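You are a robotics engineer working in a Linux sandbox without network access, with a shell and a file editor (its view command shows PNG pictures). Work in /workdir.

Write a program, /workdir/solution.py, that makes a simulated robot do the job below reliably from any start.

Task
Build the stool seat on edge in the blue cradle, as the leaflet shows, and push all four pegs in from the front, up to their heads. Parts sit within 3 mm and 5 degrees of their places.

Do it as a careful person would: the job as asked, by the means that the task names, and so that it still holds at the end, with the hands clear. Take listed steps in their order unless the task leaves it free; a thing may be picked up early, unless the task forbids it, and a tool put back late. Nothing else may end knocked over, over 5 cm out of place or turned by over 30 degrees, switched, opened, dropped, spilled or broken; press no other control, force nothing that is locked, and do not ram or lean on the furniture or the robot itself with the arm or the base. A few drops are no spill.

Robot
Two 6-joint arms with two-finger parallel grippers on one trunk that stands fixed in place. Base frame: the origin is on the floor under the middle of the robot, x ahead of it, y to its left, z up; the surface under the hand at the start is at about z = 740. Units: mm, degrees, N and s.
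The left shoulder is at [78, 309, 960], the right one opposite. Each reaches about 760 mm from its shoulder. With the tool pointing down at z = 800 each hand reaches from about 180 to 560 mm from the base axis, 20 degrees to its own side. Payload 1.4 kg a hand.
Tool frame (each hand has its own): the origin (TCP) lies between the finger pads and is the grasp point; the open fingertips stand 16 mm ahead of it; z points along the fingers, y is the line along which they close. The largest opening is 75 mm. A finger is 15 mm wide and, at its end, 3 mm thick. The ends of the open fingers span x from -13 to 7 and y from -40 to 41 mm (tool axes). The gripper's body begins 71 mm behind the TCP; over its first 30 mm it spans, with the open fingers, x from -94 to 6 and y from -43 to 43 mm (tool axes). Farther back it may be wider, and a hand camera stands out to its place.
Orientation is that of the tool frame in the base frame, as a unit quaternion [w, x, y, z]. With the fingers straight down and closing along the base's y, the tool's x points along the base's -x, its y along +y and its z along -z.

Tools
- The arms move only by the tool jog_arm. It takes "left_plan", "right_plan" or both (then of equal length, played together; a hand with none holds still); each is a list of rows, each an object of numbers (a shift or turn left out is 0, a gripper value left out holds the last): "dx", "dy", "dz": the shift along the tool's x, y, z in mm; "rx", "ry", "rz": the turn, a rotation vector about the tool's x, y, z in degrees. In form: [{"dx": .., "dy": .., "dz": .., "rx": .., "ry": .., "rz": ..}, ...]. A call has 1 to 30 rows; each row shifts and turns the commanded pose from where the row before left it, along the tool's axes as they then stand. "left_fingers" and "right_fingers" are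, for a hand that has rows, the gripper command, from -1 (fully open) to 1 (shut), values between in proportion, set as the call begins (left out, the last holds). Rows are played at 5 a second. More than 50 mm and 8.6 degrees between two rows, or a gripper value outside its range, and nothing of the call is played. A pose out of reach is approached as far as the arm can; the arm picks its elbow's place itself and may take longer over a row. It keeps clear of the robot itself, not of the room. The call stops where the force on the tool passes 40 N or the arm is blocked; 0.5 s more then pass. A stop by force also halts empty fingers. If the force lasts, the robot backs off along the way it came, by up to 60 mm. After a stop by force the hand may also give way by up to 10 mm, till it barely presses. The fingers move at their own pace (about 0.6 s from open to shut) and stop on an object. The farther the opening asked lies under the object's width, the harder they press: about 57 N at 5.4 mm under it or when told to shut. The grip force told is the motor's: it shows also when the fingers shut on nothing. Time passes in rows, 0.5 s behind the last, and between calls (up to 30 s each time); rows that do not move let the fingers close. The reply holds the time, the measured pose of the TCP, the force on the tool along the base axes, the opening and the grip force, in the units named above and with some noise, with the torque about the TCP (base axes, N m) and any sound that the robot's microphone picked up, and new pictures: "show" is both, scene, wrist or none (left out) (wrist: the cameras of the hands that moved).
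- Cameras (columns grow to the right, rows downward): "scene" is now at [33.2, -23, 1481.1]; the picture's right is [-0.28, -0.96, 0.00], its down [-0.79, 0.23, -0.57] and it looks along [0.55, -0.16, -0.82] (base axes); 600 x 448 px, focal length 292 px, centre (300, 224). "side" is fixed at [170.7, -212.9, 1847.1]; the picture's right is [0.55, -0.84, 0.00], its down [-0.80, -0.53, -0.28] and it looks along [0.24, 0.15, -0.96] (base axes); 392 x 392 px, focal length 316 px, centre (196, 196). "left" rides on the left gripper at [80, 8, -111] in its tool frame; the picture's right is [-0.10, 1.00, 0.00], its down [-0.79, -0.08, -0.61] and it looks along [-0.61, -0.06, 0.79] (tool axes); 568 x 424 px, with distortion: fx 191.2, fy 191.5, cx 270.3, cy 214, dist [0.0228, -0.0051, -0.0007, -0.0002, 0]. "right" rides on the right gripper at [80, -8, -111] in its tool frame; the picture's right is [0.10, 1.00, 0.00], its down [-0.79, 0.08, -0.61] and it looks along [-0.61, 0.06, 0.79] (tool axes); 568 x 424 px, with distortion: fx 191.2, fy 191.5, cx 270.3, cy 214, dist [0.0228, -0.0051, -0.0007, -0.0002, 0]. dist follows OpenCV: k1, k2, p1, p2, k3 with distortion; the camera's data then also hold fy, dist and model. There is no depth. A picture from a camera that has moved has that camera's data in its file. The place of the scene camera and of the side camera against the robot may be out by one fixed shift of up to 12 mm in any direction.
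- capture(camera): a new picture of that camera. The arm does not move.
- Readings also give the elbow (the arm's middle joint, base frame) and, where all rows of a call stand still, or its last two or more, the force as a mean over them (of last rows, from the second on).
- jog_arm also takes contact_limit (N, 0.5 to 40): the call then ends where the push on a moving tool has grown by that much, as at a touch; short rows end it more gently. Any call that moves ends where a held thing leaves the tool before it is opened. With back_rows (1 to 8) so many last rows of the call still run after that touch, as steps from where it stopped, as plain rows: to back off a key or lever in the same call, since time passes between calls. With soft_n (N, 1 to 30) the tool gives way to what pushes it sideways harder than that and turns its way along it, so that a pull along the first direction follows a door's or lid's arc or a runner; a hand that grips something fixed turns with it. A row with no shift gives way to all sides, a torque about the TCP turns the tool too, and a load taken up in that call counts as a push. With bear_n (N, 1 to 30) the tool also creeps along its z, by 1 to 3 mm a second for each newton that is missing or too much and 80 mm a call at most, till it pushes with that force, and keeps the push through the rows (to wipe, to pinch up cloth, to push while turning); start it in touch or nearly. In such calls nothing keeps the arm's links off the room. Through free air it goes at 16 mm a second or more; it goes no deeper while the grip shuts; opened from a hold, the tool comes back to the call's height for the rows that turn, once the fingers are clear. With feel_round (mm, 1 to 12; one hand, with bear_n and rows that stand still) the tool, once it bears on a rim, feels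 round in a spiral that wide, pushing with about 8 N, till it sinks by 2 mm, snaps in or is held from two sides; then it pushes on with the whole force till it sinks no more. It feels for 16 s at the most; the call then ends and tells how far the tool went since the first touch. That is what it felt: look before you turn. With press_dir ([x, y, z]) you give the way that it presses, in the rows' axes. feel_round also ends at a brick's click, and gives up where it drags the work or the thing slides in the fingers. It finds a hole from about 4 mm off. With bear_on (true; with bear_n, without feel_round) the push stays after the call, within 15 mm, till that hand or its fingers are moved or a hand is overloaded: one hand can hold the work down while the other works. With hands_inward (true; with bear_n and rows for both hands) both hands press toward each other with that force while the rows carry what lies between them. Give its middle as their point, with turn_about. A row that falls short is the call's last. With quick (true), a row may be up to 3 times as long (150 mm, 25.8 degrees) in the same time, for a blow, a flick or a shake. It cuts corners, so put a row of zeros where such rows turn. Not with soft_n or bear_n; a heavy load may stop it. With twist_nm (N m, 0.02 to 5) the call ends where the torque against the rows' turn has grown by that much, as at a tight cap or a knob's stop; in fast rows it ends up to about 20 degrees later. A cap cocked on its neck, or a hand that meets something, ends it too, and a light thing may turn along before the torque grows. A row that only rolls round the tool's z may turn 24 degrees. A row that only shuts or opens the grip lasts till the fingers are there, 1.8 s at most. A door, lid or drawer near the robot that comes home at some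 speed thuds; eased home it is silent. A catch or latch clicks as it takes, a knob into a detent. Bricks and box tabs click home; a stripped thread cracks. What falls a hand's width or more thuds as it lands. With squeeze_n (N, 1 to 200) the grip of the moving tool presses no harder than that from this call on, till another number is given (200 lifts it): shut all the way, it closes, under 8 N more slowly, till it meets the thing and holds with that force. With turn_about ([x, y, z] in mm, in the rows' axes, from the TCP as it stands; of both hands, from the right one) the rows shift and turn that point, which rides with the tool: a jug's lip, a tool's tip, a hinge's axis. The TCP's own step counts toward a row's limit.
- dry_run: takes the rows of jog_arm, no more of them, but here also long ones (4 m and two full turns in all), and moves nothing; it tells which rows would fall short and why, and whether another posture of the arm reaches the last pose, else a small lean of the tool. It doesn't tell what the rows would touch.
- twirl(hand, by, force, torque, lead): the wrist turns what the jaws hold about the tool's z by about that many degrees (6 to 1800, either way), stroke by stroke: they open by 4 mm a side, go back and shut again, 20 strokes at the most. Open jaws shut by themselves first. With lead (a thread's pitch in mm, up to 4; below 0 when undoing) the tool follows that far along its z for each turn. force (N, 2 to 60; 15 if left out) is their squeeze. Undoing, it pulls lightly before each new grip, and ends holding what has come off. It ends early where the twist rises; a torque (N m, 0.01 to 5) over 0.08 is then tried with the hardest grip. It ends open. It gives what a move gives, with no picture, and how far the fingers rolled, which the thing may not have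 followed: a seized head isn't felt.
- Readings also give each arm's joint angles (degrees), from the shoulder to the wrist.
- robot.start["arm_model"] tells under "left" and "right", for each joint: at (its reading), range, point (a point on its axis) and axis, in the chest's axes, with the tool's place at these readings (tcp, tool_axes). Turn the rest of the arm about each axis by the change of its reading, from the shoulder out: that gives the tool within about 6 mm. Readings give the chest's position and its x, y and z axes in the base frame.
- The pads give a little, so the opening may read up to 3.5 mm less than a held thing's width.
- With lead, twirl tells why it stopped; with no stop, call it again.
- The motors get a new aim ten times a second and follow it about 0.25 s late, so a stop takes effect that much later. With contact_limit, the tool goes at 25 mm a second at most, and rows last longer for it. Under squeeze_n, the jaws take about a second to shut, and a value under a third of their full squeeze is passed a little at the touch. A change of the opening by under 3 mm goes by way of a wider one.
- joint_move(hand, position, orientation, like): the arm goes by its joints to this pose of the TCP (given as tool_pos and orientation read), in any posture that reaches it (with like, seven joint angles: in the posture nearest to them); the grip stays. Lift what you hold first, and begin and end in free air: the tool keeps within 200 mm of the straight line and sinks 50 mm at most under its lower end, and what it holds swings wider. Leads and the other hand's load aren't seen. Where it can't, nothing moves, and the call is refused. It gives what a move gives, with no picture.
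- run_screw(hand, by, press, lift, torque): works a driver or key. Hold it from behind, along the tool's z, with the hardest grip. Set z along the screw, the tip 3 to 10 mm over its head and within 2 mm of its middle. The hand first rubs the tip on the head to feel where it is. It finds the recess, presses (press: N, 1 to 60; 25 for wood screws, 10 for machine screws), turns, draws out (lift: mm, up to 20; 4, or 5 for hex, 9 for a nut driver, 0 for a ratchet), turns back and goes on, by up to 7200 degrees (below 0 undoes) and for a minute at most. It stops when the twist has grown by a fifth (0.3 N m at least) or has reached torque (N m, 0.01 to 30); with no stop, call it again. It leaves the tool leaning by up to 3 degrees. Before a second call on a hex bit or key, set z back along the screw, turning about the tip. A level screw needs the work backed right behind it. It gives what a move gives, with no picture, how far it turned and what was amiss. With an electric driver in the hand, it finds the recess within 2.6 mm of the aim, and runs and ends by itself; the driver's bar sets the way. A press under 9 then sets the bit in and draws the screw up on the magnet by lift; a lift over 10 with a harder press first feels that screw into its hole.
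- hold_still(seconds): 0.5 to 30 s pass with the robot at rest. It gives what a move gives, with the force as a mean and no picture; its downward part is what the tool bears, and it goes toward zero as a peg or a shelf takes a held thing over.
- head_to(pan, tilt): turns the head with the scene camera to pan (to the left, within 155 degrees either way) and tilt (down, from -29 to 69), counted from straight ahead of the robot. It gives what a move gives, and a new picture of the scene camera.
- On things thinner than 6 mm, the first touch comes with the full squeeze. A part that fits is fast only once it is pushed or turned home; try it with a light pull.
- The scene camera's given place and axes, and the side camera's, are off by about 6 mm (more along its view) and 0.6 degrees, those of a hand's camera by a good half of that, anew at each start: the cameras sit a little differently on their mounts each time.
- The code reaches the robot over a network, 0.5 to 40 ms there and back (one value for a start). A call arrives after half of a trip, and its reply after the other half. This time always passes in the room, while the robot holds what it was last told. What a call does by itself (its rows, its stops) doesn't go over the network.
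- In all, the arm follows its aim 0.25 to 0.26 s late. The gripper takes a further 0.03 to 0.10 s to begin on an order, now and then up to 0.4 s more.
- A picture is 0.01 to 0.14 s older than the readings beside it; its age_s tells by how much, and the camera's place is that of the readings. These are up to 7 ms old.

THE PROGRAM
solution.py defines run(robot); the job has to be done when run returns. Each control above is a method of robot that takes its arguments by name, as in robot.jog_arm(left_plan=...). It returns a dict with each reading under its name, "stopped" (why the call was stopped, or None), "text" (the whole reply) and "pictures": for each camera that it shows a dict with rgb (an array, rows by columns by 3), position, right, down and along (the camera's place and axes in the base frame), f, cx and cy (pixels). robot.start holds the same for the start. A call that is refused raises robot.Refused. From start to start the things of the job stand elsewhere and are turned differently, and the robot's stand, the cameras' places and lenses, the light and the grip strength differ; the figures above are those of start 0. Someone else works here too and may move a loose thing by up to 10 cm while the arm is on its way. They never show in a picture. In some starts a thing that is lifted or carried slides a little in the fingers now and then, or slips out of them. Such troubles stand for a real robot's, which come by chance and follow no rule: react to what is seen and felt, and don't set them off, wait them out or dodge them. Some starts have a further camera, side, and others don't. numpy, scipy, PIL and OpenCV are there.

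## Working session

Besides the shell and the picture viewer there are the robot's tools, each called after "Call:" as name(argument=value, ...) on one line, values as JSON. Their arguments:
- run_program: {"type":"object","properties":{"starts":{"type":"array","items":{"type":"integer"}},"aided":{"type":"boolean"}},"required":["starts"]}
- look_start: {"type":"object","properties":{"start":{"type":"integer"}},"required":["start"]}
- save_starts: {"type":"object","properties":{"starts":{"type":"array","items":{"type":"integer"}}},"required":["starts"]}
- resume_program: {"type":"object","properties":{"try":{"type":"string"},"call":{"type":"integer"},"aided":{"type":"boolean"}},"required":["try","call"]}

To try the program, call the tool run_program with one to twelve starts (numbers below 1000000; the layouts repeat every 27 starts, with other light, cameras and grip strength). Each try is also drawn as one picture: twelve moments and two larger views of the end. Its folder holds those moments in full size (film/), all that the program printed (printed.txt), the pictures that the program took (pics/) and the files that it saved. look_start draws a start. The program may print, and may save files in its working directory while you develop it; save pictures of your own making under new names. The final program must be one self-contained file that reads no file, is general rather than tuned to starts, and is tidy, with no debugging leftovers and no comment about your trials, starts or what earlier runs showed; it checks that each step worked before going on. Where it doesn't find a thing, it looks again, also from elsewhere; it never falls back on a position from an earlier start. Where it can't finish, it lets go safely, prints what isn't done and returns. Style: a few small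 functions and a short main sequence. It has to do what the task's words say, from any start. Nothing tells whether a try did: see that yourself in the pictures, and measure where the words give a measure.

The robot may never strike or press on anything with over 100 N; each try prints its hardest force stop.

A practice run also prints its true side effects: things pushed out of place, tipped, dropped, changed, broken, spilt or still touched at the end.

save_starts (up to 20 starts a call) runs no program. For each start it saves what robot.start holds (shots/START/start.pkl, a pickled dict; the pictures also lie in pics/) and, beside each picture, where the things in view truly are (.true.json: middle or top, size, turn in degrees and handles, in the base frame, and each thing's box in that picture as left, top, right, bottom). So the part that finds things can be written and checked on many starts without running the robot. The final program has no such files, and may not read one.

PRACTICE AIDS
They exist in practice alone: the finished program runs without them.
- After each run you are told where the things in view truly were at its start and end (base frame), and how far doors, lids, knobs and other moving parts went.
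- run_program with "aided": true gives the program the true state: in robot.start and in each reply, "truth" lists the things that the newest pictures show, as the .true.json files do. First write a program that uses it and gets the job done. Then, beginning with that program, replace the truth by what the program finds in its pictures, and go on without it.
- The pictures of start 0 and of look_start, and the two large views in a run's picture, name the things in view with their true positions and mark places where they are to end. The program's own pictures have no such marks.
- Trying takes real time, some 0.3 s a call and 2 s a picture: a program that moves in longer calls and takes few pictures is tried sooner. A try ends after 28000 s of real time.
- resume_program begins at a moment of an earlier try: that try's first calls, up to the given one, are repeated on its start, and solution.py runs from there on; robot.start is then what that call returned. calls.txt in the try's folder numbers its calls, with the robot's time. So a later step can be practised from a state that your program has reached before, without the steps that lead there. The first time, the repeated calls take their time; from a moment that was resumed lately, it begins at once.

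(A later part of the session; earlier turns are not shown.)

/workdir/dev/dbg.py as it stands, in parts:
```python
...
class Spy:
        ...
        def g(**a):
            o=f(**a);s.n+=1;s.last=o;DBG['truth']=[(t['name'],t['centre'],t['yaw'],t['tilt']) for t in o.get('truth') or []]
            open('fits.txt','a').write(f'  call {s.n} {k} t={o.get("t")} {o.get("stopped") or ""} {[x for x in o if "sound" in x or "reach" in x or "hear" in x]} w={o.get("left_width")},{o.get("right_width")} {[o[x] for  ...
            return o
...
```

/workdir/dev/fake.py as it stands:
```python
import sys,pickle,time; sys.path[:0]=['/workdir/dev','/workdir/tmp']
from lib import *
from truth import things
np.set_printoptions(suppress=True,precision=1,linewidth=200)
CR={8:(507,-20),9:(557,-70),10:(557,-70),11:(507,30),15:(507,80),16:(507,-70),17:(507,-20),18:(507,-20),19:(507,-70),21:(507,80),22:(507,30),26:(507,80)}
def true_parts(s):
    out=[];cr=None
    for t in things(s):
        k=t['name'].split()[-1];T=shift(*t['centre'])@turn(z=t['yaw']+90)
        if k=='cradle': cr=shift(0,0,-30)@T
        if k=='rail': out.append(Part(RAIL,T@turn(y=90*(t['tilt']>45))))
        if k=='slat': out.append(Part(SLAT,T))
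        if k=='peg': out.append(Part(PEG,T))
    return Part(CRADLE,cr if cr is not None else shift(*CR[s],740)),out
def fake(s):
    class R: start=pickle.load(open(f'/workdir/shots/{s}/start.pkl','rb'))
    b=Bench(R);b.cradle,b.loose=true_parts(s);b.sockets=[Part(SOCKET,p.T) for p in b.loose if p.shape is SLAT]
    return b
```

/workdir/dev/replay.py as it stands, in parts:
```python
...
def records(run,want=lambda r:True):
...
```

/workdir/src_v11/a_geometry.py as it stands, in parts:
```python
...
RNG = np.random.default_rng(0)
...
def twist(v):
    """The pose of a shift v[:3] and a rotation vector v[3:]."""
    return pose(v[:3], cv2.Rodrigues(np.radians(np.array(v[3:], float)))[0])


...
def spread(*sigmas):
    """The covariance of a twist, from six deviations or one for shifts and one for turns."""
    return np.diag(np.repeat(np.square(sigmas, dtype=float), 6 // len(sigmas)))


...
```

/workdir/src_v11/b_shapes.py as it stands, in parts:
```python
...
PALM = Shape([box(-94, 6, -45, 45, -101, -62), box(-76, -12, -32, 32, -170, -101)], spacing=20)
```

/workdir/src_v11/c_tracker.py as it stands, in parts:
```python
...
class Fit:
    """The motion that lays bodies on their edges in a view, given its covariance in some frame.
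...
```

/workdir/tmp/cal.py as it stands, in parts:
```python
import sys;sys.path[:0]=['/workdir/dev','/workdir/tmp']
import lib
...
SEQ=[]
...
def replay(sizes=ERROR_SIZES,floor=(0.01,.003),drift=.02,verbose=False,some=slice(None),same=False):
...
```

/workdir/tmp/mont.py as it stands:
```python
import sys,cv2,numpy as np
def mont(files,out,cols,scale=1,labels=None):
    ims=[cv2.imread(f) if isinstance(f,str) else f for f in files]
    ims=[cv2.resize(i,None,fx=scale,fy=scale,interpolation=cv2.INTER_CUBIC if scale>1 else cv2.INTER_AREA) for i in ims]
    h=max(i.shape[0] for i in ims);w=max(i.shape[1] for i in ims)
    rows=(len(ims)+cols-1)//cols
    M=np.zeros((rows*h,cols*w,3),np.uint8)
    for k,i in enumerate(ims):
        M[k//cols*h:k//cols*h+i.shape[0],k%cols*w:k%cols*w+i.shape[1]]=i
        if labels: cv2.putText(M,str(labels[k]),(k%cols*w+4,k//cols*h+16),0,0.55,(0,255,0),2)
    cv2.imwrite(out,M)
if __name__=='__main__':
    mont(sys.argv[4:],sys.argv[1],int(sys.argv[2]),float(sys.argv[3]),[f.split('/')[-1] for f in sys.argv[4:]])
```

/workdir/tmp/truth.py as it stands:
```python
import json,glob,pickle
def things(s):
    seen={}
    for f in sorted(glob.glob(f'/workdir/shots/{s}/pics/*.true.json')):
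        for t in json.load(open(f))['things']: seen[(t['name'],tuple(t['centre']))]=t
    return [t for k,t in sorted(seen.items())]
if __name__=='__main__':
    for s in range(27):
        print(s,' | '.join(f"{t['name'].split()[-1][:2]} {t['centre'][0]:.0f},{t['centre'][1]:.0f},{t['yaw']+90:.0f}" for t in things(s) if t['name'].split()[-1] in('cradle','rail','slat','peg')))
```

```bash
cd /workdir; export OMP_NUM_THREADS=1 OPENBLAS_NUM_THREADS=1; cat > tmp/cal2.py <<'E'
import sys;sys.path[:0]=['/workdir/tmp']
from cal import *
X=[]
for run,name,S in SEQ:
    last=None;k=0
    for s in S:
        travel=0 if last is None else np.abs(s['reading']-last).max();last=s['reading']
        if s['w']<120 or s['q']<.56: continue
        if travel>10 and k>3 and s['w']>300 and s['q']>.6: X.append((norm(s['tw'][:3]),norm(s['tw'][3:])))
        k+=travel>10
X=np.array(X);print(len(X),np.percentile(X,[50,90,99],axis=0).T)
replay(floor=(1,.3))
replay(floor=(1,.3),same=True)
replay(floor=(2,.5),same=True)
E
time python3 tmp/cal2.py; cat tmp/lowq2.py | head -40; cat tmp/fake.py 2>/dev/null| head -30; ls dev
```

```text
361 [[2.43 4.63 7.87]
 [0.47 0.88 1.42]]
361 shift p50,90,99 [ 5.15 11.57 19.33] turn [1.19 2.07 3.58] chi2 [ 12.19  38.12 108.4 ] sd 3.8 nll 9.49
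361 shift p50,90,99 [ 5.01 10.54 18.72] turn [1.2  2.1  3.57] chi2 [11.31 34.61 86.76] sd 3.89 nll 8.61
361 shift p50,90,99 [ 4.62  9.97 19.07] turn [1.19 2.03 3.56] chi2 [ 5.83 16.08 43.  ] sd 4.28 nll 6.32
import sys,glob; sys.path[:0]=['/workdir/dev','/workdir/tmp']
from replay import *
for d in sorted(glob.glob('/workdir/runs/04[23]_*')):
    run=d.split('/')[-1]
    for r in records(run,lambda r:r['what']=='fixed' and r['q']<.5 and r['w']>500)[:9]:
        v=r['view'];C=r['bodies'][0][1]
        f=max((Fit(v,r['bodies'],C,spread(12,12,1.5,.3,.5,4),r['others'],start=s) for s in [0,*RNG.normal(size=(19,6))]),key=lambda f:f.quality)
        x,y,_,_,_,yaw=f.twist*(f.quality>.55)
        if f.quality<.47 or norm((x,y,2.5*yaw))>2.5: print(run,r['n'],f"{r['q']:.2f} -> {f.quality:.2f}",f.twist.round(1),norm((x,y,2.5*yaw)).round(1))
__pycache__
base0.py
base1.py
base2.py
build.py
dbg.py
fake.py
geo0.py
kin0.py
lib.py
replay.py
trk.py
vis0.py
x1.py
x10.py
x11.py
x12.py
x13.py
x14.py
x2.py
x3.py
x4.py
x5.py
x6.py
x7.py
x8.py
x9.py
xr.py
xs.py
real	0m5.484s
user	0m5.280s
sys	0m0.137s
```

```bash
cd /workdir; cat dev/replay.py; cat dev/fake.py | head -40; ls runs | tail -62 | tr '\n' ' '; du -sh runs; df -h /workdir | tail -1
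```

```text
import sys,pickle,time; sys.path[:0]=['/workdir/dev','/workdir/tmp']
import lib
from lib import *
from mont import mont
np.set_printoptions(suppress=True,precision=2,linewidth=200)
SH=dict(RAIL=RAIL,SLAT=SLAT,PEG=PEG,CRADLE=CRADLE,SOCKET=SOCKET,PALM=PALM,F0=FINGERS[0],F1=FINGERS[1])
def loadall(f):
    out=[];h=open(f,'rb')
    while True:
        try: out.append(pickle.load(h))
        except EOFError: return out
def records(run,want=lambda r:True):
    raw={};out=[]
    for r in loadall(f'/workdir/runs/{run}/views.pkl'):
        if 'jpg' in r: raw[r['n']]=r['jpg']
        if not want(r): continue
        T=r['T'];v=View(dict(rgb=cv2.imdecode(raw[r['n']],1),position=T[:3,3],right=T[:3,0],down=T[:3,1],along=T[:3,2],f=r['focal'][0],fy=r['focal'][1],cx=r['centre'][0],cy=r['centre'][1],dist=r['dist']))
        r['names']=[n for n,T in r['bodies']];r['run']=run
        for k in('bodies','others','blockers'): r[k]=[(SH[n],T) for n,T in r[k] if n]
        v.blockers=r['blockers'];r['view']=v;out.append(r)
    return out
def draw(v,bodies,others=(),s=3,im=None,col=(0,255,0),crop=None):
    if im is None: im=(255*cv2.resize(v.image[...,::-1],None,fx=s,fy=s,interpolation=cv2.INTER_CUBIC).clip(0,1)**.85).astype(np.uint8)
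    px=outline(v,bodies,others)[1]
    for u in px: cv2.circle(im,tuple(np.round(((u+.5)*s-.5)*16).astype(int)),12,col,-1,cv2.LINE_AA,4)
    if crop:
        c=np.clip((px.mean(0)*s).astype(int),crop,np.array(im.shape[1::-1])-crop);im=im[c[1]-crop:c[1]+crop,c[0]-crop:c[0]+crop]
    return im
import sys,pickle,time; sys.path[:0]=['/workdir/dev','/workdir/tmp']
from lib import *
from truth import things
np.set_printoptions(suppress=True,precision=1,linewidth=200)
CR={8:(507,-20),9:(557,-70),10:(557,-70),11:(507,30),15:(507,80),16:(507,-70),17:(507,-20),18:(507,-20),19:(507,-70),21:(507,80),22:(507,30),26:(507,80)}
def true_parts(s):
    out=[];cr=None
    for t in things(s):
        k=t['name'].split()[-1];T=shift(*t['centre'])@turn(z=t['yaw']+90)
        if k=='cradle': cr=shift(0,0,-30)@T
        if k=='rail': out.append(Part(RAIL,T@turn(y=90*(t['tilt']>45))))
        if k=='slat': out.append(Part(SLAT,T))
        if k=='peg': out.append(Part(PEG,T))
    return Part(CRADLE,cr if cr is not None else shift(*CR[s],740)),out
def fake(s):
    class R: start=pickle.load(open(f'/workdir/shots/{s}/start.pkl','rb'))
    b=Bench(R);b.cradle,b.loose=true_parts(s);b.sockets=[Part(SOCKET,p.T) for p in b.loose if p.shape is SLAT]
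    return b
046_start89 046_start91 046_start92 046_start93 046_start94 046_start95 046_start96 047_start3 048_start3 049_start3 049_start30 049_start57 049_start84 050_start3 050_start30 050_start57 050_start84 051_start57 052_start57 053_start57 054_start57 055_start57 056_start100 056_start101 056_start102 056_start103 056_start104 056_start105 056_start111 056_start117 056_start138 056_start97 056_start98 056_start99 057_start100 058_start138 059_start138 060_start138 061_start106 061_start107 061_start108 061_start109 061_start110 061_start112 061_start113 061_start114 061_start115 061_start116 061_start165 061_start192 062_start123 062_start124 062_start129 062_start130 062_start134 062_start136 062_start139 062_start141 062_start144 062_start145 062_start219 062_start246 15G	runs
/dev/vda        252G   16G   66G  20% /
```

```bash
cd /workdir; export OMP_NUM_THREADS=1 OPENBLAS_NUM_THREADS=1; cat > tmp/rf1.py <<'E'
import sys,glob; sys.path[:0]=['/workdir/dev','/workdir/tmp']
from replay import *
for d in sorted(glob.glob('/workdir/runs/06[12]_*')):
    run=d.split('/')[-1];seen=set();last={}
    def want(r):
        if r['what']!='fixed' or 'arm' not in r or r['n'] in seen: return False
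        seen.add(r['n']);p=last.get(r['arm']);last[r['arm']]=r['reading']
        return p is not None and np.abs(p-r['reading']).max()>8 and r['q']<.6 and r['w']>100
    R=records(run,want);k=0
    for r in R:
        v=r['view'];F=r['T']@inv(r['mount'])
        B=[(s,inv(F@twist(r['twist'])@inv(F))@T) for s,T in r['bodies']]
        t=time.time()
        f=max((Fit(v,B,F,spread(6,1),r['others'],start=s) for s in [0,*RNG.normal(size=(11,6))]),key=lambda f:f.quality)
        dd=f.twist-r['twist']
        if f.quality>r['q']+.03: print(run,r['n'],f"w{r['w']:.0f} {r['q']:.2f} -> {f.quality:.2f}",r['twist'].round(1),f.twist.round(1),round(time.time()-t,1),flush=True);k+=1
    print(run,len(R),k,flush=True)
E
timeout 560 python3 tmp/rf1.py
```

```text
061_start106 37 w373 0.51 -> 0.57 [ 1.6  1.9  0.7 -0.2  0.7 -0.2] [-1.9  3.9  6.8  1.4  0.8  0.7] 1.2
061_start106 72 w115 0.51 -> 0.70 [-0.2 -5.3  1.   0.9 -0.5  0.7] [ -4.8 -12.7   2.7  -0.2   0.2   0.1] 0.9
061_start106 84 w187 0.50 -> 0.60 [ 2.4  0.9 -0.2 -0.1  0.4  0.5] [ 2.3  2.4 -0.4  0.7  1.   1.1] 0.8
061_start106 17 3
061_start107 13 w244 0.51 -> 0.61 [ 1.4  0.7 -0.4 -0.3  0.3  0. ] [ 4.8 -2.5 -3.1 -0.   0.6  0.5] 0.9
061_start107 14 w335 0.56 -> 0.60 [-1.1 -1.6 -0.8  0.1  0.1  0.2] [-2.4 -2.4  1.4 -0.8  0.6 -0.3] 0.9
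061_start107 45 w265 0.56 -> 0.62 [-0.  -0.9  0.6  0.1  0.2 -0. ] [-4.3  4.1 -0.5  0.4  1.3  1.4] 1.1
061_start107 75 w487 0.59 -> 0.67 [-2.5 -4.7  0.3  0.3 -0.1  0.6] [-3.8 -7.7  1.1 -0.6  0.4  0.3] 2.2
061_start107 126 w388 0.55 -> 0.63 [ 1.  -0.8  0.2 -0.   0.2  0.3] [-1.5 -3.4  2.5  0.7 -0.   0.3] 1.3
061_start107 13 5
061_start108 1 0
061_start109 28 w208 0.56 -> 0.61 [ 2.2  0.9 -0.2 -0.4  0.5 -0.4] [-2.4  3.3 -2.4  0.   0.6 -0. ] 0.7
061_start109 74 w248 0.53 -> 0.61 [ 5.9  1.3  0.3 -0.2  0.9 -0.1] [ 6.6 -0.7 -6.6  0.6  0.9 -0.1] 0.8
061_start109 75 w206 0.57 -> 0.68 [ 3.9  1.8 -0.7 -0.5  0.7 -0.1] [ -1.3   0.5 -15.9  -1.3   1.3  -0. ] 0.8
061_start109 104 w569 0.37 -> 0.64 [-3.7 -0.7 -1.1  0.1 -0.5  0.6] [ 4.8  0.3 -8.4  0.2 -0.4  0.5] 1.2
061_start109 5 4
061_start110 22 w312 0.57 -> 0.68 [ 0.9 -0.6 -2.6  0.5  0.1  0.4] [ 1.7  0.5 -3.5  1.1 -0.1 -0. ] 0.9
061_start110 39 w191 0.60 -> 0.64 [ 1.2 -0.2 -0.4  0.2  0.3 -0.4] [-5.3  1.3 -3.4 -0.5  1.7  1.3] 0.9
061_start110 77 w628 0.57 -> 0.64 [-0.9 -7.9 -0.1  1.  -0.   0. ] [ -3.3 -11.    4.2   0.2   0.4   0.1] 1.6
061_start110 136 w241 0.60 -> 0.64 [ 0.3  0.1  0.1 -0.   0.1  0. ] [-0.9  1.4 -1.1  0.1  0.4  0.5] 0.7
061_start110 180 w913 0.58 -> 0.65 [-3.1 -5.5 -2.4  1.  -0.7 -0.5] [-3.8 -7.1 -4.7  0.5 -0.3 -0.9] 1.9
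061_start110 12 5
061_start112 11 w304 0.54 -> 0.59 [5.1 0.7 1.9 0.2 1.  0.4] [ 3.8  1.2 -3.8  1.5  1.4  0.1] 0.8
061_start112 12 w275 0.49 -> 0.57 [1.5 0.2 0.4 0.1 0.4 0.4] [-0.1 -1.6 -4.8  0.8  1.2 -0.3] 0.8
061_start112 13 w174 0.55 -> 0.65 [ 3.8 -0.6 -2.2 -0.5  0.8  0.1] [ 2.1 -4.2 -5.4 -0.2  1.2 -0.8] 0.7
061_start112 14 w267 0.50 -> 0.57 [ 1.2 -0.5  0.1 -0.1  0.1  0.3] [-2.2 -2.9 -3.8  0.3  0.4 -0.9] 0.8
061_start112 73 w180 0.57 -> 0.64 [ 2.6  0.2  0.  -0.2  0.5 -0.1] [-1.4  5.8 -8.  -0.9  0.2  0.5] 0.7
061_start112 102 w279 0.56 -> 0.60 [ 3.2  0.7 -3.4  0.1  0.3 -0.2] [ 3.5  0.9 -4.1  0.5  0.2 -0.1] 0.6
061_start112 103 w293 0.55 -> 0.60 [ 3.   1.6 -0.8 -0.3  0.6  0.1] [ 4.4  0.7 -1.9  0.1  0.6  0.8] 0.9
061_start112 14 7
061_start113 61 w507 0.56 -> 0.64 [-1.4  0.9  0.3 -0.2 -0.2  0.7] [-4.1 -0.2 -1.  -0.5  0.5  1.2] 1.7
061_start113 143 w857 0.58 -> 0.61 [ 0.5 -1.  -0.  -0.1  0.  -0. ] [ 2.9 -1.3 -2.8  0.6 -0.   0.7] 1.8
061_start113 159 w557 0.56 -> 0.62 [-0.1  1.4  1.2 -0.5  0.   0.2] [-1.3  1.6  1.4 -0.8  0.8  0.5] 2.5
061_start113 8 3
061_start114 107 w976 0.58 -> 0.62 [ 2.4  2.2 -2.6 -0.2  0.1 -0.3] [ 2.7  1.3 -3.7 -0.1  0.1 -0.2] 1.9
061_start114 6 1
061_start115 12 w170 0.58 -> 0.65 [ 0.9  2.3  0.5 -0.2  0.3  0. ] [ 2.8 -4.2 -2.5 -0.4  0.2 -0.1] 0.6
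061_start115 77 w329 0.58 -> 0.71 [-0.3  0.5  1.2 -0.1 -0.   0.1] [-1.7  5.5  3.5  0.8 -0.6  0.4] 1.4
061_start115 90 w613 0.58 -> 0.62 [-0.6 -0.8 -0.1  0.2 -0.2  0. ] [-0.3  1.5 -3.5  0.2  0.1  0.3] 1.5
061_start115 91 w451 0.58 -> 0.63 [-1.7 -1.6  0.1  0.3 -0.2  0.1] [-0.1 -0.2 -2.6 -0.5 -0.  -0.4] 1.3
061_start115 92 w611 0.58 -> 0.62 [-0.5  0.7 -0.3 -0.  -0.2  0. ] [-0.2  2.6 -3.7 -0.3  0.4  0.1] 1.5
061_start115 7 5
061_start116 42 w377 0.58 -> 0.62 [ 2.2 -0.3  1.9  0.1  0.6 -0.5] [ 1.2 -0.   6.9  1.1  0.5 -0.2] 1.3
061_start116 82 w854 0.45 -> 0.71 [-5.2 -5.5 -1.1  1.3 -0.9 -0.9] [ -6.9 -15.3   4.1  -0.1   0.7  -0.1] 2.0
061_start116 95 w299 0.48 -> 0.57 [ 2.7  0.3  1.1  0.4  0.1 -0.1] [ 5.3  0.6 -7.4 -0.8 -1.  -0.3] 1.1
061_start116 96 w227 0.48 -> 0.62 [ 1.5 -0.7  0.3  0.4  0.3 -0.2] [ -3.4  -5.9 -18.7   0.3   0.4   1.5] 0.9
061_start116 97 w217 0.52 -> 0.63 [-3.5  4.1  0.1 -0.7 -0.4 -0.5] [  6.7   3.5 -10.   -0.2   0.3  -0. ] 0.9
061_start116 8 5
061_start165 64 w656 0.56 -> 0.60 [-0.5 -0.  -0.4 -0.3  0.5 -0.1] [-1.  -1.1 -1.1 -0.4  0.9 -0.1] 2.0
061_start165 76 w220 0.57 -> 0.62 [ 3.3  0.1 -2.4 -0.4  0.2  0.9] [ 4.3  0.5 -0.5 -1.   0.6  0.9] 1.7
061_start165 86 w914 0.52 -> 0.72 [ 6.1  0.7  0.6  0.3  0.9 -0.3] [ 4.2 -3.8  7.4 -0.3  1.  -0.7] 2.7
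061_start165 91 w897 0.56 -> 0.72 [-2.1 -2.2  3.3  0.7  0.  -0.2] [ -3.5 -10.1   6.6  -0.    0.3  -0.7] 2.7
061_start165 142 w739 0.39 -> 0.43 [-3.2 -2.1  0.8  0.3 -0.1  0.4] [-3.6 -6.2  1.5  0.1  0.   0.4] 2.5
061_start165 5 5
061_start192 165 w697 0.60 -> 0.64 [ 1.5  3.5 -7.5 -1.1 -0.1  1. ] [ 1.9  2.7 -7.6 -1.4 -0.3  0.7] 2.0
061_start192 4 1
062_start123 11 w154 0.54 -> 0.62 [ 2.4 -0.8  0.8  0.2  0.4  0.4] [ 0.7 -3.4 -2.3  0.6  1.4  0.3] 0.3
062_start123 12 w137 0.57 -> 0.68 [ 1.6  0.7 -0.1 -0.2  0.3  0.1] [ 4.5  3.  -2.3  1.2 -0.1  1.3] 0.3
062_start123 14 w137 0.59 -> 0.73 [ 0.3 -0.4  0.4  0.2  0.1  0.7] [ -9.5  -0.  -13.9  -0.3   1.   -0.7] 0.3
062_start123 122 w336 0.46 -> 0.50 [ 0.7 -0.5 -1.1 -0.2  0.3 -0.1] [ 3.3 -1.8 -0.5 -1.2  0.6  0.4] 1.1
062_start123 146 w495 0.57 -> 0.61 [-0.4 -3.4  1.3  0.3 -0.   0.1] [ 2.3  1.  -2.4  0.1 -0.2 -0.2] 1.2
062_start123 152 w484 0.59 -> 0.63 [ 3.   1.7 -2.5  0.1  0.5 -0.3] [ 4.2  2.3 -3.1 -0.1 -0.1 -1. ] 1.3
062_start123 155 w507 0.57 -> 0.60 [ 2.2  2.5 -1.5 -0.3  0.2 -0.1] [-0.  -2.5  3.7  0.3  0.1  0.1] 1.3
062_start123 157 w880 0.51 -> 0.63 [-4.8 -1.8 -3.2 -0.1 -0.6 -0.1] [-6.2 -0.3 -7.3  0.3  0.2  0.3] 2.3
062_start123 21 8
062_start124 41 w110 0.59 -> 0.63 [-0.  -0.1 -0.2 -0.1  0.  -0. ] [-0.3 -1.5 -4.4 -1.   0.3 -0.2] 0.5
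062_start124 73 w459 0.56 -> 0.64 [-6.1 -3.8  2.1  0.1 -0.4  0.5] [-7.4 -7.9  3.3 -0.9 -0.1  0.3] 1.6
062_start124 88 w313 0.59 -> 0.63 [ 0.2  0.2 -0.6 -0.  -0.  -0.1] [ 0.8 -0.8 -1.  -0.2 -0.6 -1. ] 1.0
062_start124 6 3
062_start129 0 0
062_start130 26 w195 0.58 -> 0.64 [ 0.1  1.2 -0.5 -0.3  0.3 -0.5] [-0.8 -0.9 -4.4 -1.5  0.6 -0.5] 0.8
062_start130 40 w372 0.57 -> 0.61 [ 1.3  1.8  1.2 -0.2  0.4 -0.2] [ 1.3  4.   6.4  1.2  0.2 -0.1] 1.0
062_start130 88 w698 0.59 -> 0.63 [-0.3 -1.9 -0.8  0.  -0.   0.1] [ 1.9 -0.9 -1.6 -0.  -0.3 -0.3] 1.8
062_start130 91 w157 0.56 -> 0.68 [ 2.6 -0.6  1.3  0.2  0.3 -0. ] [ 3.6  8.6 -6.   0.7 -0.3 -0.6] 0.6
062_start130 92 w113 0.56 -> 0.66 [-0.3 -1.7  0.   0.3 -0.  -0.2] [ 4.2 -0.1  0.2  0.4 -0.9 -2.1] 0.5
062_start130 94 w112 0.56 -> 0.65 [ 0.3  0.2  0.6 -0.   0.1 -0.3] [ 4.8  2.4  0.9  0.2 -0.8 -2.2] 0.5
062_start130 114 w665 0.58 -> 0.62 [ 1.6  1.1 -0.7 -0.5  0.1 -0.2] [ 3.1  2.2 -3.   0.4  0.3  0.4] 1.5
062_start130 134 w132 0.57 -> 0.66 [ 0.3 -0.7 -0.9  0.2  0.2  0.2] [ 4.7  4.  -1.1  0.6  0.9  0.3] 0.6
062_start130 11 8
062_start134 124 w389 0.50 -> 0.56 [-0.2 -1.9 -0.1  0.5 -0.1  0.2] [-1.7 -3.2  0.6  0.4  0.3  0.6] 1.1
062_start134 164 w876 0.59 -> 0.64 [ 1.4 -3.5 -0.3  0.6  0.  -0.4] [ 0.1 -3.7 -0.6  0.5  0.4 -0.5] 2.9
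062_start134 11 2
062_start136 23 w338 0.59 -> 0.63 [ 0.4 -0.2  0.3  0.1  0.1 -0.1] [ 3.6 -1.8 -0.9 -0.6 -0.   0.1] 1.0
062_start136 27 w186 0.58 -> 0.62 [ 1.8  0.6 -0.2 -0.4  0.4 -0.5] [ 0.1 -3.9 -0.4 -1.2  0.5 -0.1] 0.7
062_start136 37 w189 0.58 -> 0.61 [ 0.6  1.7 -1.3 -0.2  0.3 -0.3] [ 0.7  1.8 -3.5 -0.6  0.4 -0.4] 0.7
062_start136 73 w704 0.59 -> 0.65 [-3.2 -5.6  0.   0.9 -0.1 -0.4] [-5.4 -9.9  3.  -0.1  0.5 -0.1] 2.0
062_start136 84 w190 0.57 -> 0.67 [-0.2  3.6  0.1 -0.5 -0.1 -0. ] [-0.   7.8 -4.1  0.2 -0.2  0. ] 0.6
062_start136 108 w375 0.58 -> 0.61 [ 3.   2.5 -1.3 -0.3  0.4 -0.5] [ 5.2  0.8 -3.2  0.2  0.2  0.4] 1.1
062_start136 18 6
062_start139 11 w259 0.55 -> 0.65 [ 1.9 -2.7  1.9  0.5  0.4  0.2] [ 1.9 -0.9 -2.3  2.   0.6  0.3] 0.6
062_start139 12 w213 0.52 -> 0.62 [ 1.8  1.9 -0.4 -0.4  0.3 -0.2] [ 1.8 -0.2 -4.9  0.7  1.2  0.2] 0.6
062_start139 13 w152 0.51 -> 0.62 [ 0.7 -0.5 -1.3 -0.4  0.4 -0.1] [ 1.4 -4.8 -5.   0.   0.9 -0.4] 0.6
062_start139 14 w231 0.56 -> 0.61 [-0.1  0.3 -0.5 -0.1  0.4 -0.2] [-1.1 -4.6 -2.9 -0.4  0.3 -1.1] 0.7
062_start139 38 w230 0.56 -> 0.61 [ 1.4 -0.7  0.6 -0.   0.5  0.1] [-4.7  0.5  0.9  0.2  1.1  1.3] 1.0
062_start139 141 w674 0.57 -> 0.69 [ 4.8 -0.1  2.7  0.5  0.7 -1.8] [ 1.6 -2.   2.3  0.3  1.4 -1.7] 2.5
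062_start139 8 6
062_start141 24 w187 0.58 -> 0.62 [-3.   0.7  1.3 -0.3 -0.3 -0.6] [-1.6 -0.8 -2.8 -1.3  0.5 -1.1] 1.0
062_start141 25 w214 0.59 -> 0.63 [ 0.8  0.5 -0.4 -0.2  0.3 -0.6] [ 0.5  0.7 -2.7 -0.7  0.8 -0.7] 0.9
062_start141 27 w614 0.56 -> 0.60 [-4.6  2.3 -0.9 -0.4  0.3 -0.3] [-5.   3.8 -2.2  0.3  0.4 -0. ] 1.2
062_start141 36 w119 0.56 -> 0.64 [ 1.9 -0.5 -0.3  0.1  0.3 -0.2] [ 3.2  6.6 -4.7  0.4 -0.2  0. ] 0.4
062_start141 40 w572 0.56 -> 0.60 [-0.9  3.1 -0.5  0.1  0.3  0.4] [-0.3  3.4 -1.8  0.4  0.3  0.3] 1.3
062_start141 75 w582 0.39 -> 0.58 [-5.4  1.8  1.   0.1 -0.3  0.4] [-13.5  -6.1   1.8   0.6  -0.2   0.2] 1.1
062_start141 149 w262 0.56 -> 0.67 [-2.3  1.9  5.6 -0.4 -0.6 -0.3] [-4.6  4.6 10.8  0.3  0.4 -0.8] 0.7
062_start141 11 7
062_start144 74 w541 0.52 -> 0.62 [-3.8 -4.1  1.6  0.2 -0.4  0.1] [ -4.1 -10.3   3.9  -1.3  -0.4   0.2] 1.6
062_start144 1 1
062_start145 42 w203 0.57 -> 0.64 [ 0.2 -0.7  0.1 -0.   0.2 -0.1] [-4.6  4.3  1.5  0.9  1.3  1.5] 1.0
062_start145 82 w384 0.55 -> 0.63 [ 0.1 -5.1  0.4  0.5  0.1  0.4] [  0.8 -10.    2.7  -0.8  -0.1  -0.3] 1.5
062_start145 104 w975 0.58 -> 0.62 [ 1.7  2.7 -1.6 -0.2  0.1 -0.2] [ 1.8  2.1 -2.6 -0.1  0.  -0.2] 2.2
062_start145 4 3
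062_start219 147 w646 0.53 -> 0.57 [ 1.2 -0.3 -1.   0.2  0.2  0. ] [ 2.  -1.8 -2.2 -0.5 -0.6  0.2] 1.4
062_start219 156 w314 0.55 -> 0.64 [ 1.2  3.5 -1.2 -0.4  0.2  0. ] [ 2.   4.2 -0.6 -0.2  1.4 -0.2] 0.9
062_start219 157 w206 0.60 -> 0.65 [ 0.8  0.5 -0.8  0.1  0.5 -0.6] [ 0.8  1.1 -1.7 -0.1  0.8 -0.4] 0.7
062_start219 175 w606 0.58 -> 0.62 [ 0.6  0.8 -1.2  0.1  0.1 -0.3] [ 2.7  0.9 -3.3  0.9 -0.5  0.3] 1.2
062_start219 12 4
062_start246 123 w305 0.53 -> 0.65 [-2.3  3.6  2.6 -0.2  0.3  0.3] [-2.2  5.2  1.1  0.2  0.5  0.3] 0.8
062_start246 124 w368 0.52 -> 0.62 [2.  0.5 0.7 0.5 0.3 0.2] [ 3.2  1.9 -0.3  1.4 -0.5 -0.2] 0.9
062_start246 195 w528 0.52 -> 0.69 [-3.1 -1.1 -8.9 -1.6 -0.9  1. ] [ 0.9  1.3 -9.3 -2.  -0.9  1. ] 1.0
062_start246 231 w641 0.51 -> 0.56 [ 1.1  0.2 -1.9 -0.   0.1  0.2] [ 2.8 -3.8 -7.4 -0.4 -1.1  0.2] 1.2
062_start246 236 w516 0.46 -> 0.68 [-4.1 -1.9  0.   0.  -0.6 -0.7] [-4.5  3.5 -5.9 -0.6  0.1 -0. ] 1.4
062_start246 240 w1074 0.57 -> 0.66 [-2.9 -1.4 -0.5  0.5 -0.5  0.3] [-5.6  1.5 -0.4  1.3  0.2  0.2] 2.2
062_start246 242 w548 0.53 -> 0.70 [-5.7 -1.2 -0.4 -0.1 -0.9 -0.8] [-6.6  3.  -5.3 -0.1 -0.1  0.2] 1.4
062_start246 248 w561 0.54 -> 0.70 [-4.2 -0.9  0.2 -0.  -0.7 -0.9] [-5.1  3.2 -4.6  0.1  0.   0.1] 1.4
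062_start246 254 w540 0.52 -> 0.68 [-2.9 -2.1 -0.6  0.2 -0.6 -0.9] [-3.9  2.6 -5.8  0.3  0.2  0.2] 1.4
062_start246 260 w601 0.56 -> 0.70 [-2.2 -0.6 -0.4  0.1 -0.5 -0.6] [-3.   2.6 -4.5  0.2 -0.1  0.1] 1.5
062_start246 261 w416 0.40 -> 0.71 [-1.5 -0.5 -1.   0.2 -0.2 -0.3] [-1.3  3.9 -8.9  0.3  0.2 -0.1] 1.3
062_start246 263 w639 0.57 -> 0.72 [-1.2 -0.2 -0.6  0.1 -0.2 -0.3] [-1.8  2.6 -4.1  0.3  0.2  0.3] 1.5
062_start246 14 12
```

```bash
cd /workdir; export OMP_NUM_THREADS=1 OPENBLAS_NUM_THREADS=1; cat > tmp/rf2.py <<'E'
import sys,glob; sys.path[:0]=['/workdir/dev','/workdir/tmp']
from replay import *
def wide(r,n,cov0):
    v=r['view'];shape,T=r['bodies'][0]
    F=min((P for s,P in r['blockers'] if s is PALM),key=lambda P:norm((P-T)[:3,3]))
    T0=F@inv(twist(r['twist']))@inv(F)@T
    down=np.r_[F[2,:3]*(1,0,1),0,0,0]*min(12,shape.size/6)
    own=norm((F@r['mount']-r['T'])[:3,3])<15
    cov=cov0+np.outer(down,down)+(0 if own else spread(4,1))
    depth=np.r_[(v.T-T0)[:3,3]@F[:3,:3]*.8/shape.size,0,0,0]
    fs=[Fit(v,[(shape,T0)],F,cov+np.outer(depth,depth),r['others'],400,start=s) for s in RNG.normal(size=(n,6))]
    return sorted(fs,key=lambda f:-f.quality*(f.weight>.7*r['w'])),own
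if __name__=='__main__':
  for run,ns in(('062_start129',range(14,22)),('062_start141',range(79,90))):
    for r in records(run,lambda r:r['what'] in('held','SLID') and r['n'] in ns):
        t=time.time();fs,own=wide(r,16,spread(8,1,8,1.5,9,1.5));f=fs[0]
        print(run,r['n'],own,f"w{r['w']:.0f} {r['q']:.2f} -> w{f.weight:.0f}",[round(g.quality,2) for g in fs[:5]],f.twist.round(1),round(time.time()-t,1),flush=True)
E
timeout 560 python3 tmp/rf2.py
```

```text
062_start129 14 True w138 0.34 -> w156 [np.float64(0.77), np.float64(0.77), np.float64(0.77), np.float64(0.77), np.float64(0.77)] [14.1 -0.1 10.4  0.1 -0.5  0.1] 1.6
062_start129 15 True w132 0.38 -> w156 [np.float64(0.78), np.float64(0.76), np.float64(0.7), np.float64(0.62), np.float64(0.59)] [14.8 -0.   9.7  0.  -0.5  0.2] 1.0
062_start129 16 True w102 0.34 -> w158 [np.float64(0.71), np.float64(0.71), np.float64(0.43), np.float64(0.36), np.float64(0.36)] [14.3  0.  10.5 -0.1 -0.7  0.1] 1.2
062_start129 17 True w92 0.34 -> w156 [np.float64(0.78), np.float64(0.78), np.float64(0.78), np.float64(0.77), np.float64(0.71)] [14.7 -0.   9.7  0.  -0.5  0.2] 1.6
062_start129 18 True w135 0.38 -> w156 [np.float64(0.77), np.float64(0.77), np.float64(0.77), np.float64(0.77), np.float64(0.77)] [14.7 -0.   9.7  0.  -0.5  0.2] 1.5
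062_start129 19 True w153 0.34 -> w156 [np.float64(0.77), np.float64(0.77), np.float64(0.74), np.float64(0.7), np.float64(0.46)] [14.8 -0.   9.7 -0.  -0.5  0.2] 1.4
062_start129 20 True w141 0.37 -> w156 [np.float64(0.77), np.float64(0.77), np.float64(0.77), np.float64(0.77), np.float64(0.65)] [14.8 -0.   9.7 -0.  -0.5  0.2] 1.6
062_start129 21 True w70 0.44 -> w156 [np.float64(0.78), np.float64(0.78), np.float64(0.78), np.float64(0.78), np.float64(0.75)] [14.6 -0.  10.  -0.  -0.5  0.2] 1.5
062_start141 79 True w70 0.56 -> w67 [np.float64(0.87), np.float64(0.87), np.float64(0.87), np.float64(0.81), np.float64(0.59)] [-4.   0.1 23.1 -0.1 -0.4  0.9] 1.2
062_start141 80 False w261 0.65 -> w256 [np.float64(0.77), np.float64(0.77), np.float64(0.69), np.float64(0.69), np.float64(0.65)] [-5.8 -1.1 19.3  1.5  1.5  1.4] 2.0
062_start141 81 False w216 0.58 -> w202 [np.float64(0.79), np.float64(0.79), np.float64(0.79), np.float64(0.77), np.float64(0.73)] [-4.8 -3.1 20.8  0.4  0.6  0.6] 1.9
062_start141 82 False w174 0.53 -> w162 [np.float64(0.8), np.float64(0.8), np.float64(0.79), np.float64(0.79), np.float64(0.76)] [-5.2 -3.6 20.3  0.1  0.3  0. ] 2.0
062_start141 83 False w231 0.64 -> w213 [np.float64(0.79), np.float64(0.67), np.float64(0.67), np.float64(0.64), np.float64(0.64)] [-6.4 -2.  20.1  0.4  0.2  0.5] 2.0
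062_start141 84 False w242 0.73 -> w239 [np.float64(0.81), np.float64(0.81), np.float64(0.81), np.float64(0.81), np.float64(0.74)] [-6.1 -1.8 21.4  0.2  0.2  0.2] 2.0
062_start141 85 False w262 0.67 -> w259 [np.float64(0.76), np.float64(0.76), np.float64(0.76), np.float64(0.68), np.float64(0.67)] [-6.3 -2.9 20.   0.6  0.2 -0.2] 2.0
062_start141 86 False w252 0.69 -> w239 [np.float64(0.78), np.float64(0.76), np.float64(0.69), np.float64(0.69), np.float64(0.69)] [-6.2 -2.4 19.6  0.3 -0.  -0.2] 2.1
062_start141 87 False w233 0.67 -> w241 [np.float64(0.8), np.float64(0.8), np.float64(0.75), np.float64(0.67), np.float64(0.67)] [-5.7 -4.  20.2 -0.2 -0.1 -0.6] 2.0
062_start141 88 False w182 0.57 -> w177 [np.float64(0.81), np.float64(0.81), np.float64(0.81), np.float64(0.8), np.float64(0.68)] [-7.1 -2.3 19.9 -0.   0.1 -0.3] 2.0
062_start141 89 False w278 0.69 -> w265 [np.float64(0.8), np.float64(0.8), np.float64(0.8), np.float64(0.73), np.float64(0.71)] [-7.4 -2.  20.4  0.3  0.  -0.6] 2.0
```

```bash
cd /workdir; export OMP_NUM_THREADS=1 OPENBLAS_NUM_THREADS=1; cat > tmp/rf3.py <<'E'
import sys,glob; sys.path[:0]=['/workdir/dev','/workdir/tmp']
from rf2 import *
import collections
for d in sorted(glob.glob(f'/workdir/runs/{sys.argv[1]}_*')):
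    run=d.split('/')[-1]
    if run in('062_start129','062_start141'): continue
    al=[]
    def want(r):
        if r['what'] not in('held','SLID'): return False
        al.append(r['q']);return r['q']<.72
    R=records(run,want);k=0
    for r in R[::max(1,len(R)//16)]:
        fs,own=wide(r,12,spread(8,1,8,1.5,9,1.5));f=fs[0]
        if f.quality>r['q']+.05 and f.weight>.7*r['w']: print(' ',run,r['n'],r['names'][0],'own' if own else 'oth',f"w{r['w']:.0f} {r['q']:.2f} -> w{f.weight:.0f} {f.quality:.2f}",r['twist'].round(1),f.twist.round(1),flush=True)
    print(run,len(al),len(R),flush=True)
E
(timeout 560 python3 tmp/rf3.py 061 > tmp/o1.txt &  timeout 560 python3 tmp/rf3.py 062 > tmp/o2.txt; wait); cat tmp/o1.txt tmp/o2.txt | cut -c1-150
```

```text
  061_start106 33 SLAT oth w118 0.64 -> w95 0.70 [-0.8 -0.6  0.5 -0.6  0.6 -0. ] [-0.3  3.2  2.9 -1.1 -0.1 -0.1]
  061_start106 60 SLAT oth w182 0.68 -> w178 0.73 [ 0.7  0.2 -0.5  0.8 -1.   0.6] [ 0.4 11.   4.7 -1.9 -0.7 -0.7]
  061_start106 66 SLAT oth w158 0.68 -> w152 0.73 [ 0.8  0.4  0.5  0.7 -0.9  0.4] [ 4.5 10.   6.6 -2.5 -1.5  0.3]
  061_start106 141 PEG own w30 0.64 -> w22 0.84 [-0.1 -0.2 -0.2  0.  -0.3  0. ] [ 4.8  0.4 -5.1 -0.2  6.4  0.4]
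061_start106 106 25
  061_start107 118 PEG oth w7 0.68 -> w19 0.85 [ 1.9 -0.3 -1.4  0.   0.1  0.1] [10.7 -4.1  6.5  0.2  0.6  0.1]
061_start107 91 9
  061_start108 46 SLAT oth w111 0.67 -> w106 0.72 [ 0.5  0.2  1.4  1.4 -1.1  0.4] [ 0.8  6.1  4.8  0.3 -1.3  0.3]
  061_start108 48 SLAT oth w110 0.67 -> w107 0.75 [ 0.2  0.5 -0.1  0.6 -1.3  0.2] [ 0.5  6.2  3.3 -0.6 -1.8  0.5]
  061_start108 50 SLAT oth w101 0.69 -> w98 0.76 [ 0.1  0.5 -0.   0.6 -0.8  0.1] [ 0.1  5.3  2.8 -0.6 -1.3  0.5]
061_start108 93 13
  061_start109 29 SLAT own w177 0.69 -> w178 0.75 [-0.1  0.3  1.   0.1  0.  -0.2] [-0.5  0.6  2.4  0.2  0.7 -0.4]
  061_start109 64 SLAT oth w175 0.71 -> w172 0.83 [ 1.1  0.8 -0.2  1.3 -0.7  0.8] [ 6.1 11.9  3.6 -0.4 -0.7  0.8]
  061_start109 66 SLAT oth w195 0.69 -> w181 0.81 [-0.5 -0.9  0.4 -0.6 -0.2  0.5] [ 3.5 13.1  3.6 -1.2 -0.6  0. ]
  061_start109 68 SLAT oth w174 0.66 -> w161 0.74 [ 1.2  0.4  0.1  0.8 -0.8  0.7] [-2.  11.5  0.6 -0.7 -0.8  0.1]
  061_start109 70 SLAT oth w164 0.69 -> w156 0.79 [ 0.3  0.3  0.8  0.3 -0.1  0.4] [ 2.9 11.5  3.8 -1.3 -0.  -0.4]
  061_start109 72 SLAT oth w157 0.71 -> w160 0.83 [ 0.2 -0.   0.6  0.4 -0.2  0.3] [ 5.5 11.6  4.7 -1.3 -0.3 -0.1]
  061_start109 81 RAIL own w92 0.48 -> w66 0.60 [-0.  -0.1 -0.4  1.1 -0.  -0.1] [ 5.7  0.1  7.6  0.8  4.6 -1. ]
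  061_start109 89 RAIL oth w219 0.64 -> w239 0.78 [ 1.8  3.2 11.1 -0.3 -0.7  0.5] [10.7 16.3  6.7 -0.8 -0.6  0.3]
061_start109 58 23
  061_start110 36 SLAT oth w62 0.54 -> w62 0.60 [ 0.1  0.8 -0.5  1.  -0.3  0.5] [-0.   2.3  0.6  1.4 -0.5  1.2]
  061_start110 158 PEG oth w18 0.56 -> w17 0.64 [-0.4  0.  -0.   0.1 -0.1  0.1] [-2.   1.5  1.1  0.3  5.2  0.2]
  061_start110 162 PEG oth w14 0.65 -> w14 0.71 [-0.4  0.1 -0.3  0.  -0.2  0. ] [-0.   2.5  1.   0.1 -2.8  0.3]
  061_start110 164 PEG oth w14 0.57 -> w13 0.65 [-0.   0.1 -0.2 -0.1  0.1 -0.1] [-1.3  0.9 -0.   0.   3.4 -0. ]
061_start110 123 31
  061_start112 20 RAIL own w81 0.65 -> w57 0.71 [-0.   0.   0.1  0.  -0.  -0.1] [ 5.3 -0.   4.5 -0.   3.9  0.1]
  061_start112 31 SLAT oth w76 0.56 -> w77 0.64 [ 0.5  0.6 -0.1  1.  -1.2  0.1] [ 1.7  6.8  3.3 -0.  -2.6  0.6]
  061_start112 37 SLAT oth w61 0.56 -> w59 0.62 [-0.2 -0.3  0.7 -0.2 -0.   0.1] [ 0.2  0.2 -0.5  1.9 -0.9  0.7]
  061_start112 70 SLAT oth w66 0.70 -> w63 0.78 [ 0.3  0.2  0.8 -0.4  0.3  0. ] [ 0.5  5.2  3.9 -1.3 -0.1  0. ]
  061_start112 157 PEG oth w18 0.71 -> w18 0.77 [-0.8 -0.1  0.3 -0.3  0.1 -0.2] [-0.9 -2.8 -0.8 -0.6  0.8 -0.6]
061_start112 93 21
061_start113 91 5
  061_start114 158 PEG own w27 0.71 -> w28 0.79 [-0.2 -0.1 -0.2 -0.   0.5  0.1] [ 5.   0.3 -4.8  0.2  2.   0.2]
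  061_start114 178 PEG oth w17 0.67 -> w19 0.73 [-3.1  0.1  0.4  0.4 -0.2  0. ] [-3.3 -1.6 -0.6  0.3 -0.1  0.4]
061_start114 111 21
  061_start115 47 SLAT oth w63 0.62 -> w60 0.68 [ 0.2  0.3 -1.3 -0.2 -0.3 -0.1] [ 0.2  1.8  0.1  2.4 -1.2  1. ]
  061_start115 106 PEG oth w18 0.72 -> w16 0.77 [-0.1  0.   0.   0.2  0.1  0.1] [-1.3  5.   2.6 -0.2  0.  -0.2]
  061_start115 150 PEG oth w18 0.61 -> w16 0.68 [ 0.4  0.2 -0.5  0.1  0.4  0. ] [-0.6  1.  -0.2 -0.1  2.4  0. ]
  061_start115 153 PEG own w30 0.71 -> w21 0.89 [-0.1 -0.1 -0.2 -0.3 -0.1 -0.2] [ 3.9  0.3 -4.2  0.1  6.4  0.2]
  061_start115 154 PEG oth w15 0.53 -> w14 0.60 [-0.1  0.1 -0.2  0.   0.2  0. ] [-0.8  0.2 -0.1 -0.1  3.1  0. ]
061_start115 112 11
  061_start116 110 PEG own w29 0.71 -> w29 0.76 [ 0.  -0.  -0.1  0.2  0.4  0.1] [ 2.3  0.5 -3.4  0.4  1.2  0.2]
  061_start116 150 PEG own w29 0.72 -> w21 0.83 [ 0.1  0.  -0.  -0.1 -0.2  0. ] [ 2.2 -0.4 -1.3 -0.2 10.2 -0.1]
061_start116 105 25
  061_start165 121 PEG oth w18 0.69 -> w13 0.75 [-0.4 -0.5 -1.9  0.1 -0.   0.3] [-3.2 -0.5  0.5  0.1  0.8  0.1]
  061_start165 129 PEG oth w13 0.68 -> w12 0.77 [-1.7 -0.1 -0.8  0.  -0.3  0.1] [-2.4 -0.4 -0.8  0.1  0.5  0.1]
  061_start165 142 PEG own w29 0.66 -> w23 0.73 [ 5.5 -0.2  3.1 -0.2  4.3 -0.1] [-14.7   0.4   5.7  -0.2   2.2   0.4]
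061_start165 96 19
  061_start192 64 SLAT oth w96 0.62 -> w97 0.68 [-1.  -0.   2.4  1.  -0.2  0.6] [ 0.2  3.3  4.6  1.2  0.8 -0.3]
  061_start192 145 PEG own w45 0.69 -> w48 0.75 [-0.3 -0.2  0.3 -0.3  0.2 -0.1] [ 0.7 -0.2  1.8  0.2 -7.4 -0.3]
  061_start192 168 PEG own w38 0.68 -> w33 0.73 [ 0.3 -0.   0.3 -1.2  0.2  0.6] [-0.8  0.1  0.  -0.2  4.3  0.7]
  061_start192 175 PEG oth w85 0.56 -> w95 0.85 [ 0.6  0.   0.1 -0.8 -0.7  0.3] [-3.6 -1.7  6.8 -1.  -0.7  2. ]
  061_start192 177 PEG oth w64 0.55 -> w71 0.84 [-0.2  0.2  0.4 -0.6 -0.6  0. ] [-3.9  0.1  7.2 -0.9 -0.4  1.4]
  061_start192 179 PEG oth w48 0.53 -> w40 0.80 [ 0.8  0.3 -1.9  0.2  0.6  0.1] [-2.   1.2  4.6 -0.5  0.6  0.7]
061_start192 116 13
  062_start123 24 RAIL own w95 0.62 -> w70 0.69 [ 0.1 -0.  -0.   0.1 -0.7 -0.1] [-22.7   0.3 -10.    0.2   2.3  -0.6]
  062_start123 63 SLAT oth w86 0.58 -> w67 0.66 [ 0.5 -0.2 -0.1 -0.1 -0.5 -0.2] [  3.7  -0.6 -32.3   4.2   1.5   1.3]
  062_start123 161 PEG oth w25 0.71 -> w23 0.77 [-1.1  0.   0.7  0.  -0.3  0. ] [-0.6  4.   3.   0.1 -1.   0.3]
062_start123 113 44
062_start124 93 5
  062_start130 66 SLAT oth w164 0.69 -> w144 0.74 [ 4.   0.3  1.2  0.  -0.5 -0.2] [ 4.   3.9  2.4 -0.  -1.5  0.4]
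  062_start130 79 RAIL own w70 0.64 -> w70 0.81 [-0.3  0.1  3.   1.1 -0.7  0.2] [-5.4  0.2  5.2  1.1 -2.8  0.4]
062_start130 107 16
  062_start134 31 SLAT oth w101 0.56 -> w100 0.62 [ 0.7  0.7 -0.1 -0.1 -0.6 -0.5] [ 0.3  1.2  0.2  2.2 -1.   2.1]
062_start134 91 18
  062_start136 31 SLAT oth w105 0.59 -> w109 0.66 [-0.1  0.5 -0.7  0.5 -1.2  0.2] [ 19.1   6.1 -29.8   0.6  -1.    0.9]
  062_start136 153 PEG own w30 0.62 -> w23 0.78 [ 0.3 -0.  -0.   0.1  0.   0.2] [-10.4  -1.2  -6.2   0.3  -1.9  -0.7]
  062_start136 156 PEG oth w16 0.67 -> w17 0.74 [-0.5 -0.2 -0.2 -0.3  0.5 -0.1] [-1.2 -2.6  0.7 -0.1  2.4 -0.1]
062_start136 95 19
  062_start139 14 RAIL own w128 0.33 -> w152 0.76 [ 1.4  0.1  1.2  0.8 -0.6  0. ] [11.1 -0.1  8.8  0.6 -0.3  0.4]
  062_start139 139 PEG oth w18 0.55 -> w16 0.63 [ 0.2 -0.1  0.2  0.1  0.3  0.1] [-1.6  1.6  2.3  0.   2.7  0.2]
062_start139 93 16
  062_start144 58 SLAT oth w66 0.70 -> w65 0.77 [ 0.   0.9  0.4  1.9 -0.9  0.5] [ 0.5  5.1  3.1  1.7 -0.9  0.4]
062_start144 108 19
062_start145 120 29
  062_start219 33 SLAT oth w185 0.58 -> w237 0.64 [ 0.5  1.   0.8 -0.2  0.1  0.1] [-44.5   8.6  17.9  -1.    0.7  -3. ]
  062_start219 48 SLAT oth w87 0.57 -> w63 0.68 [-0.7 -0.4  0.8 -1.5  0.7 -0.3] [  3.5  -3.7 -22.9  -0.7  -1.2  -0.3]
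  062_start219 50 SLAT oth w87 0.56 -> w114 0.64 [ 0.3  0.1 -0.2  0.5  0.9  0.3] [-1.7  1.6 20.4  1.8  0.4  1.4]
  062_start219 169 PEG oth w12 0.71 -> w12 0.77 [-0.6  0.   0.1  0.  -0.1  0.1] [-1.  -3.6  2.2  0.1 -0.6 -0. ]
  062_start219 188 PEG own w21 0.70 -> w21 0.76 [ 0.  -0.  -0.1  0.   0.2 -0.1] [ 0.9  0.2 -1.4  0.   0.3 -0. ]
062_start219 127 20
  062_start246 24 SLAT oth w144 0.61 -> w142 0.66 [-0.2  0.3  1.2  3.3 -0.5  1. ] [ 4.7 11.6  6.8  1.2 -0.5  0.2]
  062_start246 57 SLAT oth w213 0.62 -> w194 0.77 [-1.8 -0.4  3.7 -0.7  0.6 -0.2] [ 6.  10.9  9.8 -2.4  0.3 -0.1]
  062_start246 63 SLAT oth w192 0.70 -> w188 0.78 [ 3.6  4.8  4.5 -0.7 -0.3  0. ] [ 7.1  9.2  7.8  0.3 -0.1  0. ]
  062_start246 69 SLAT oth w202 0.69 -> w196 0.76 [ 3.7  4.6  4.4 -0.7 -0.3  0. ] [ 6.2  8.9  7.5  0.3 -0.2  0.1]
  062_start246 75 SLAT oth w214 0.60 -> w189 0.76 [-2.  -0.4  2.8  1.6 -0.1  1.5] [ 4.6 12.4  8.9  0.2 -0.3  0.1]
  062_start246 81 SLAT oth w199 0.67 -> w199 0.75 [ 4.9  4.2  4.7 -0.9 -1.   1.3] [ 7.1  9.6  8.4  0.3 -0.3  0.2]
  062_start246 87 SLAT oth w192 0.69 -> w191 0.76 [ 2.8  3.6  4.  -3.9 -0.5  0.8] [ 5.   8.7  7.8 -2.8  0.3 -0.1]
  062_start246 93 SLAT oth w202 0.69 -> w202 0.75 [ 1.9  3.8  5.  -3.7 -0.1  0.3] [ 3.8  8.4  8.2 -2.5  0.4 -0.3]
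  062_start246 101 SLAT oth w195 0.70 -> w191 0.75 [ 3.1  4.8  4.2 -0.9 -0.  -0.1] [ 5.4  9.2  7.3  0.2  0.2 -0.3]
  062_start246 109 SLAT oth w212 0.58 -> w160 0.70 [-2.7 -0.   2.6  0.8  0.4  0.7] [26.6 10.4 10.4 -2.1 -0.2  0.4]
  062_start246 115 SLAT oth w212 0.61 -> w185 0.76 [-2.3 -2.2  2.1 -0.5  0.2  1.1] [ 7.1 13.8 10.9 -2.9  0.1 -0. ]
062_start246 211 48
```

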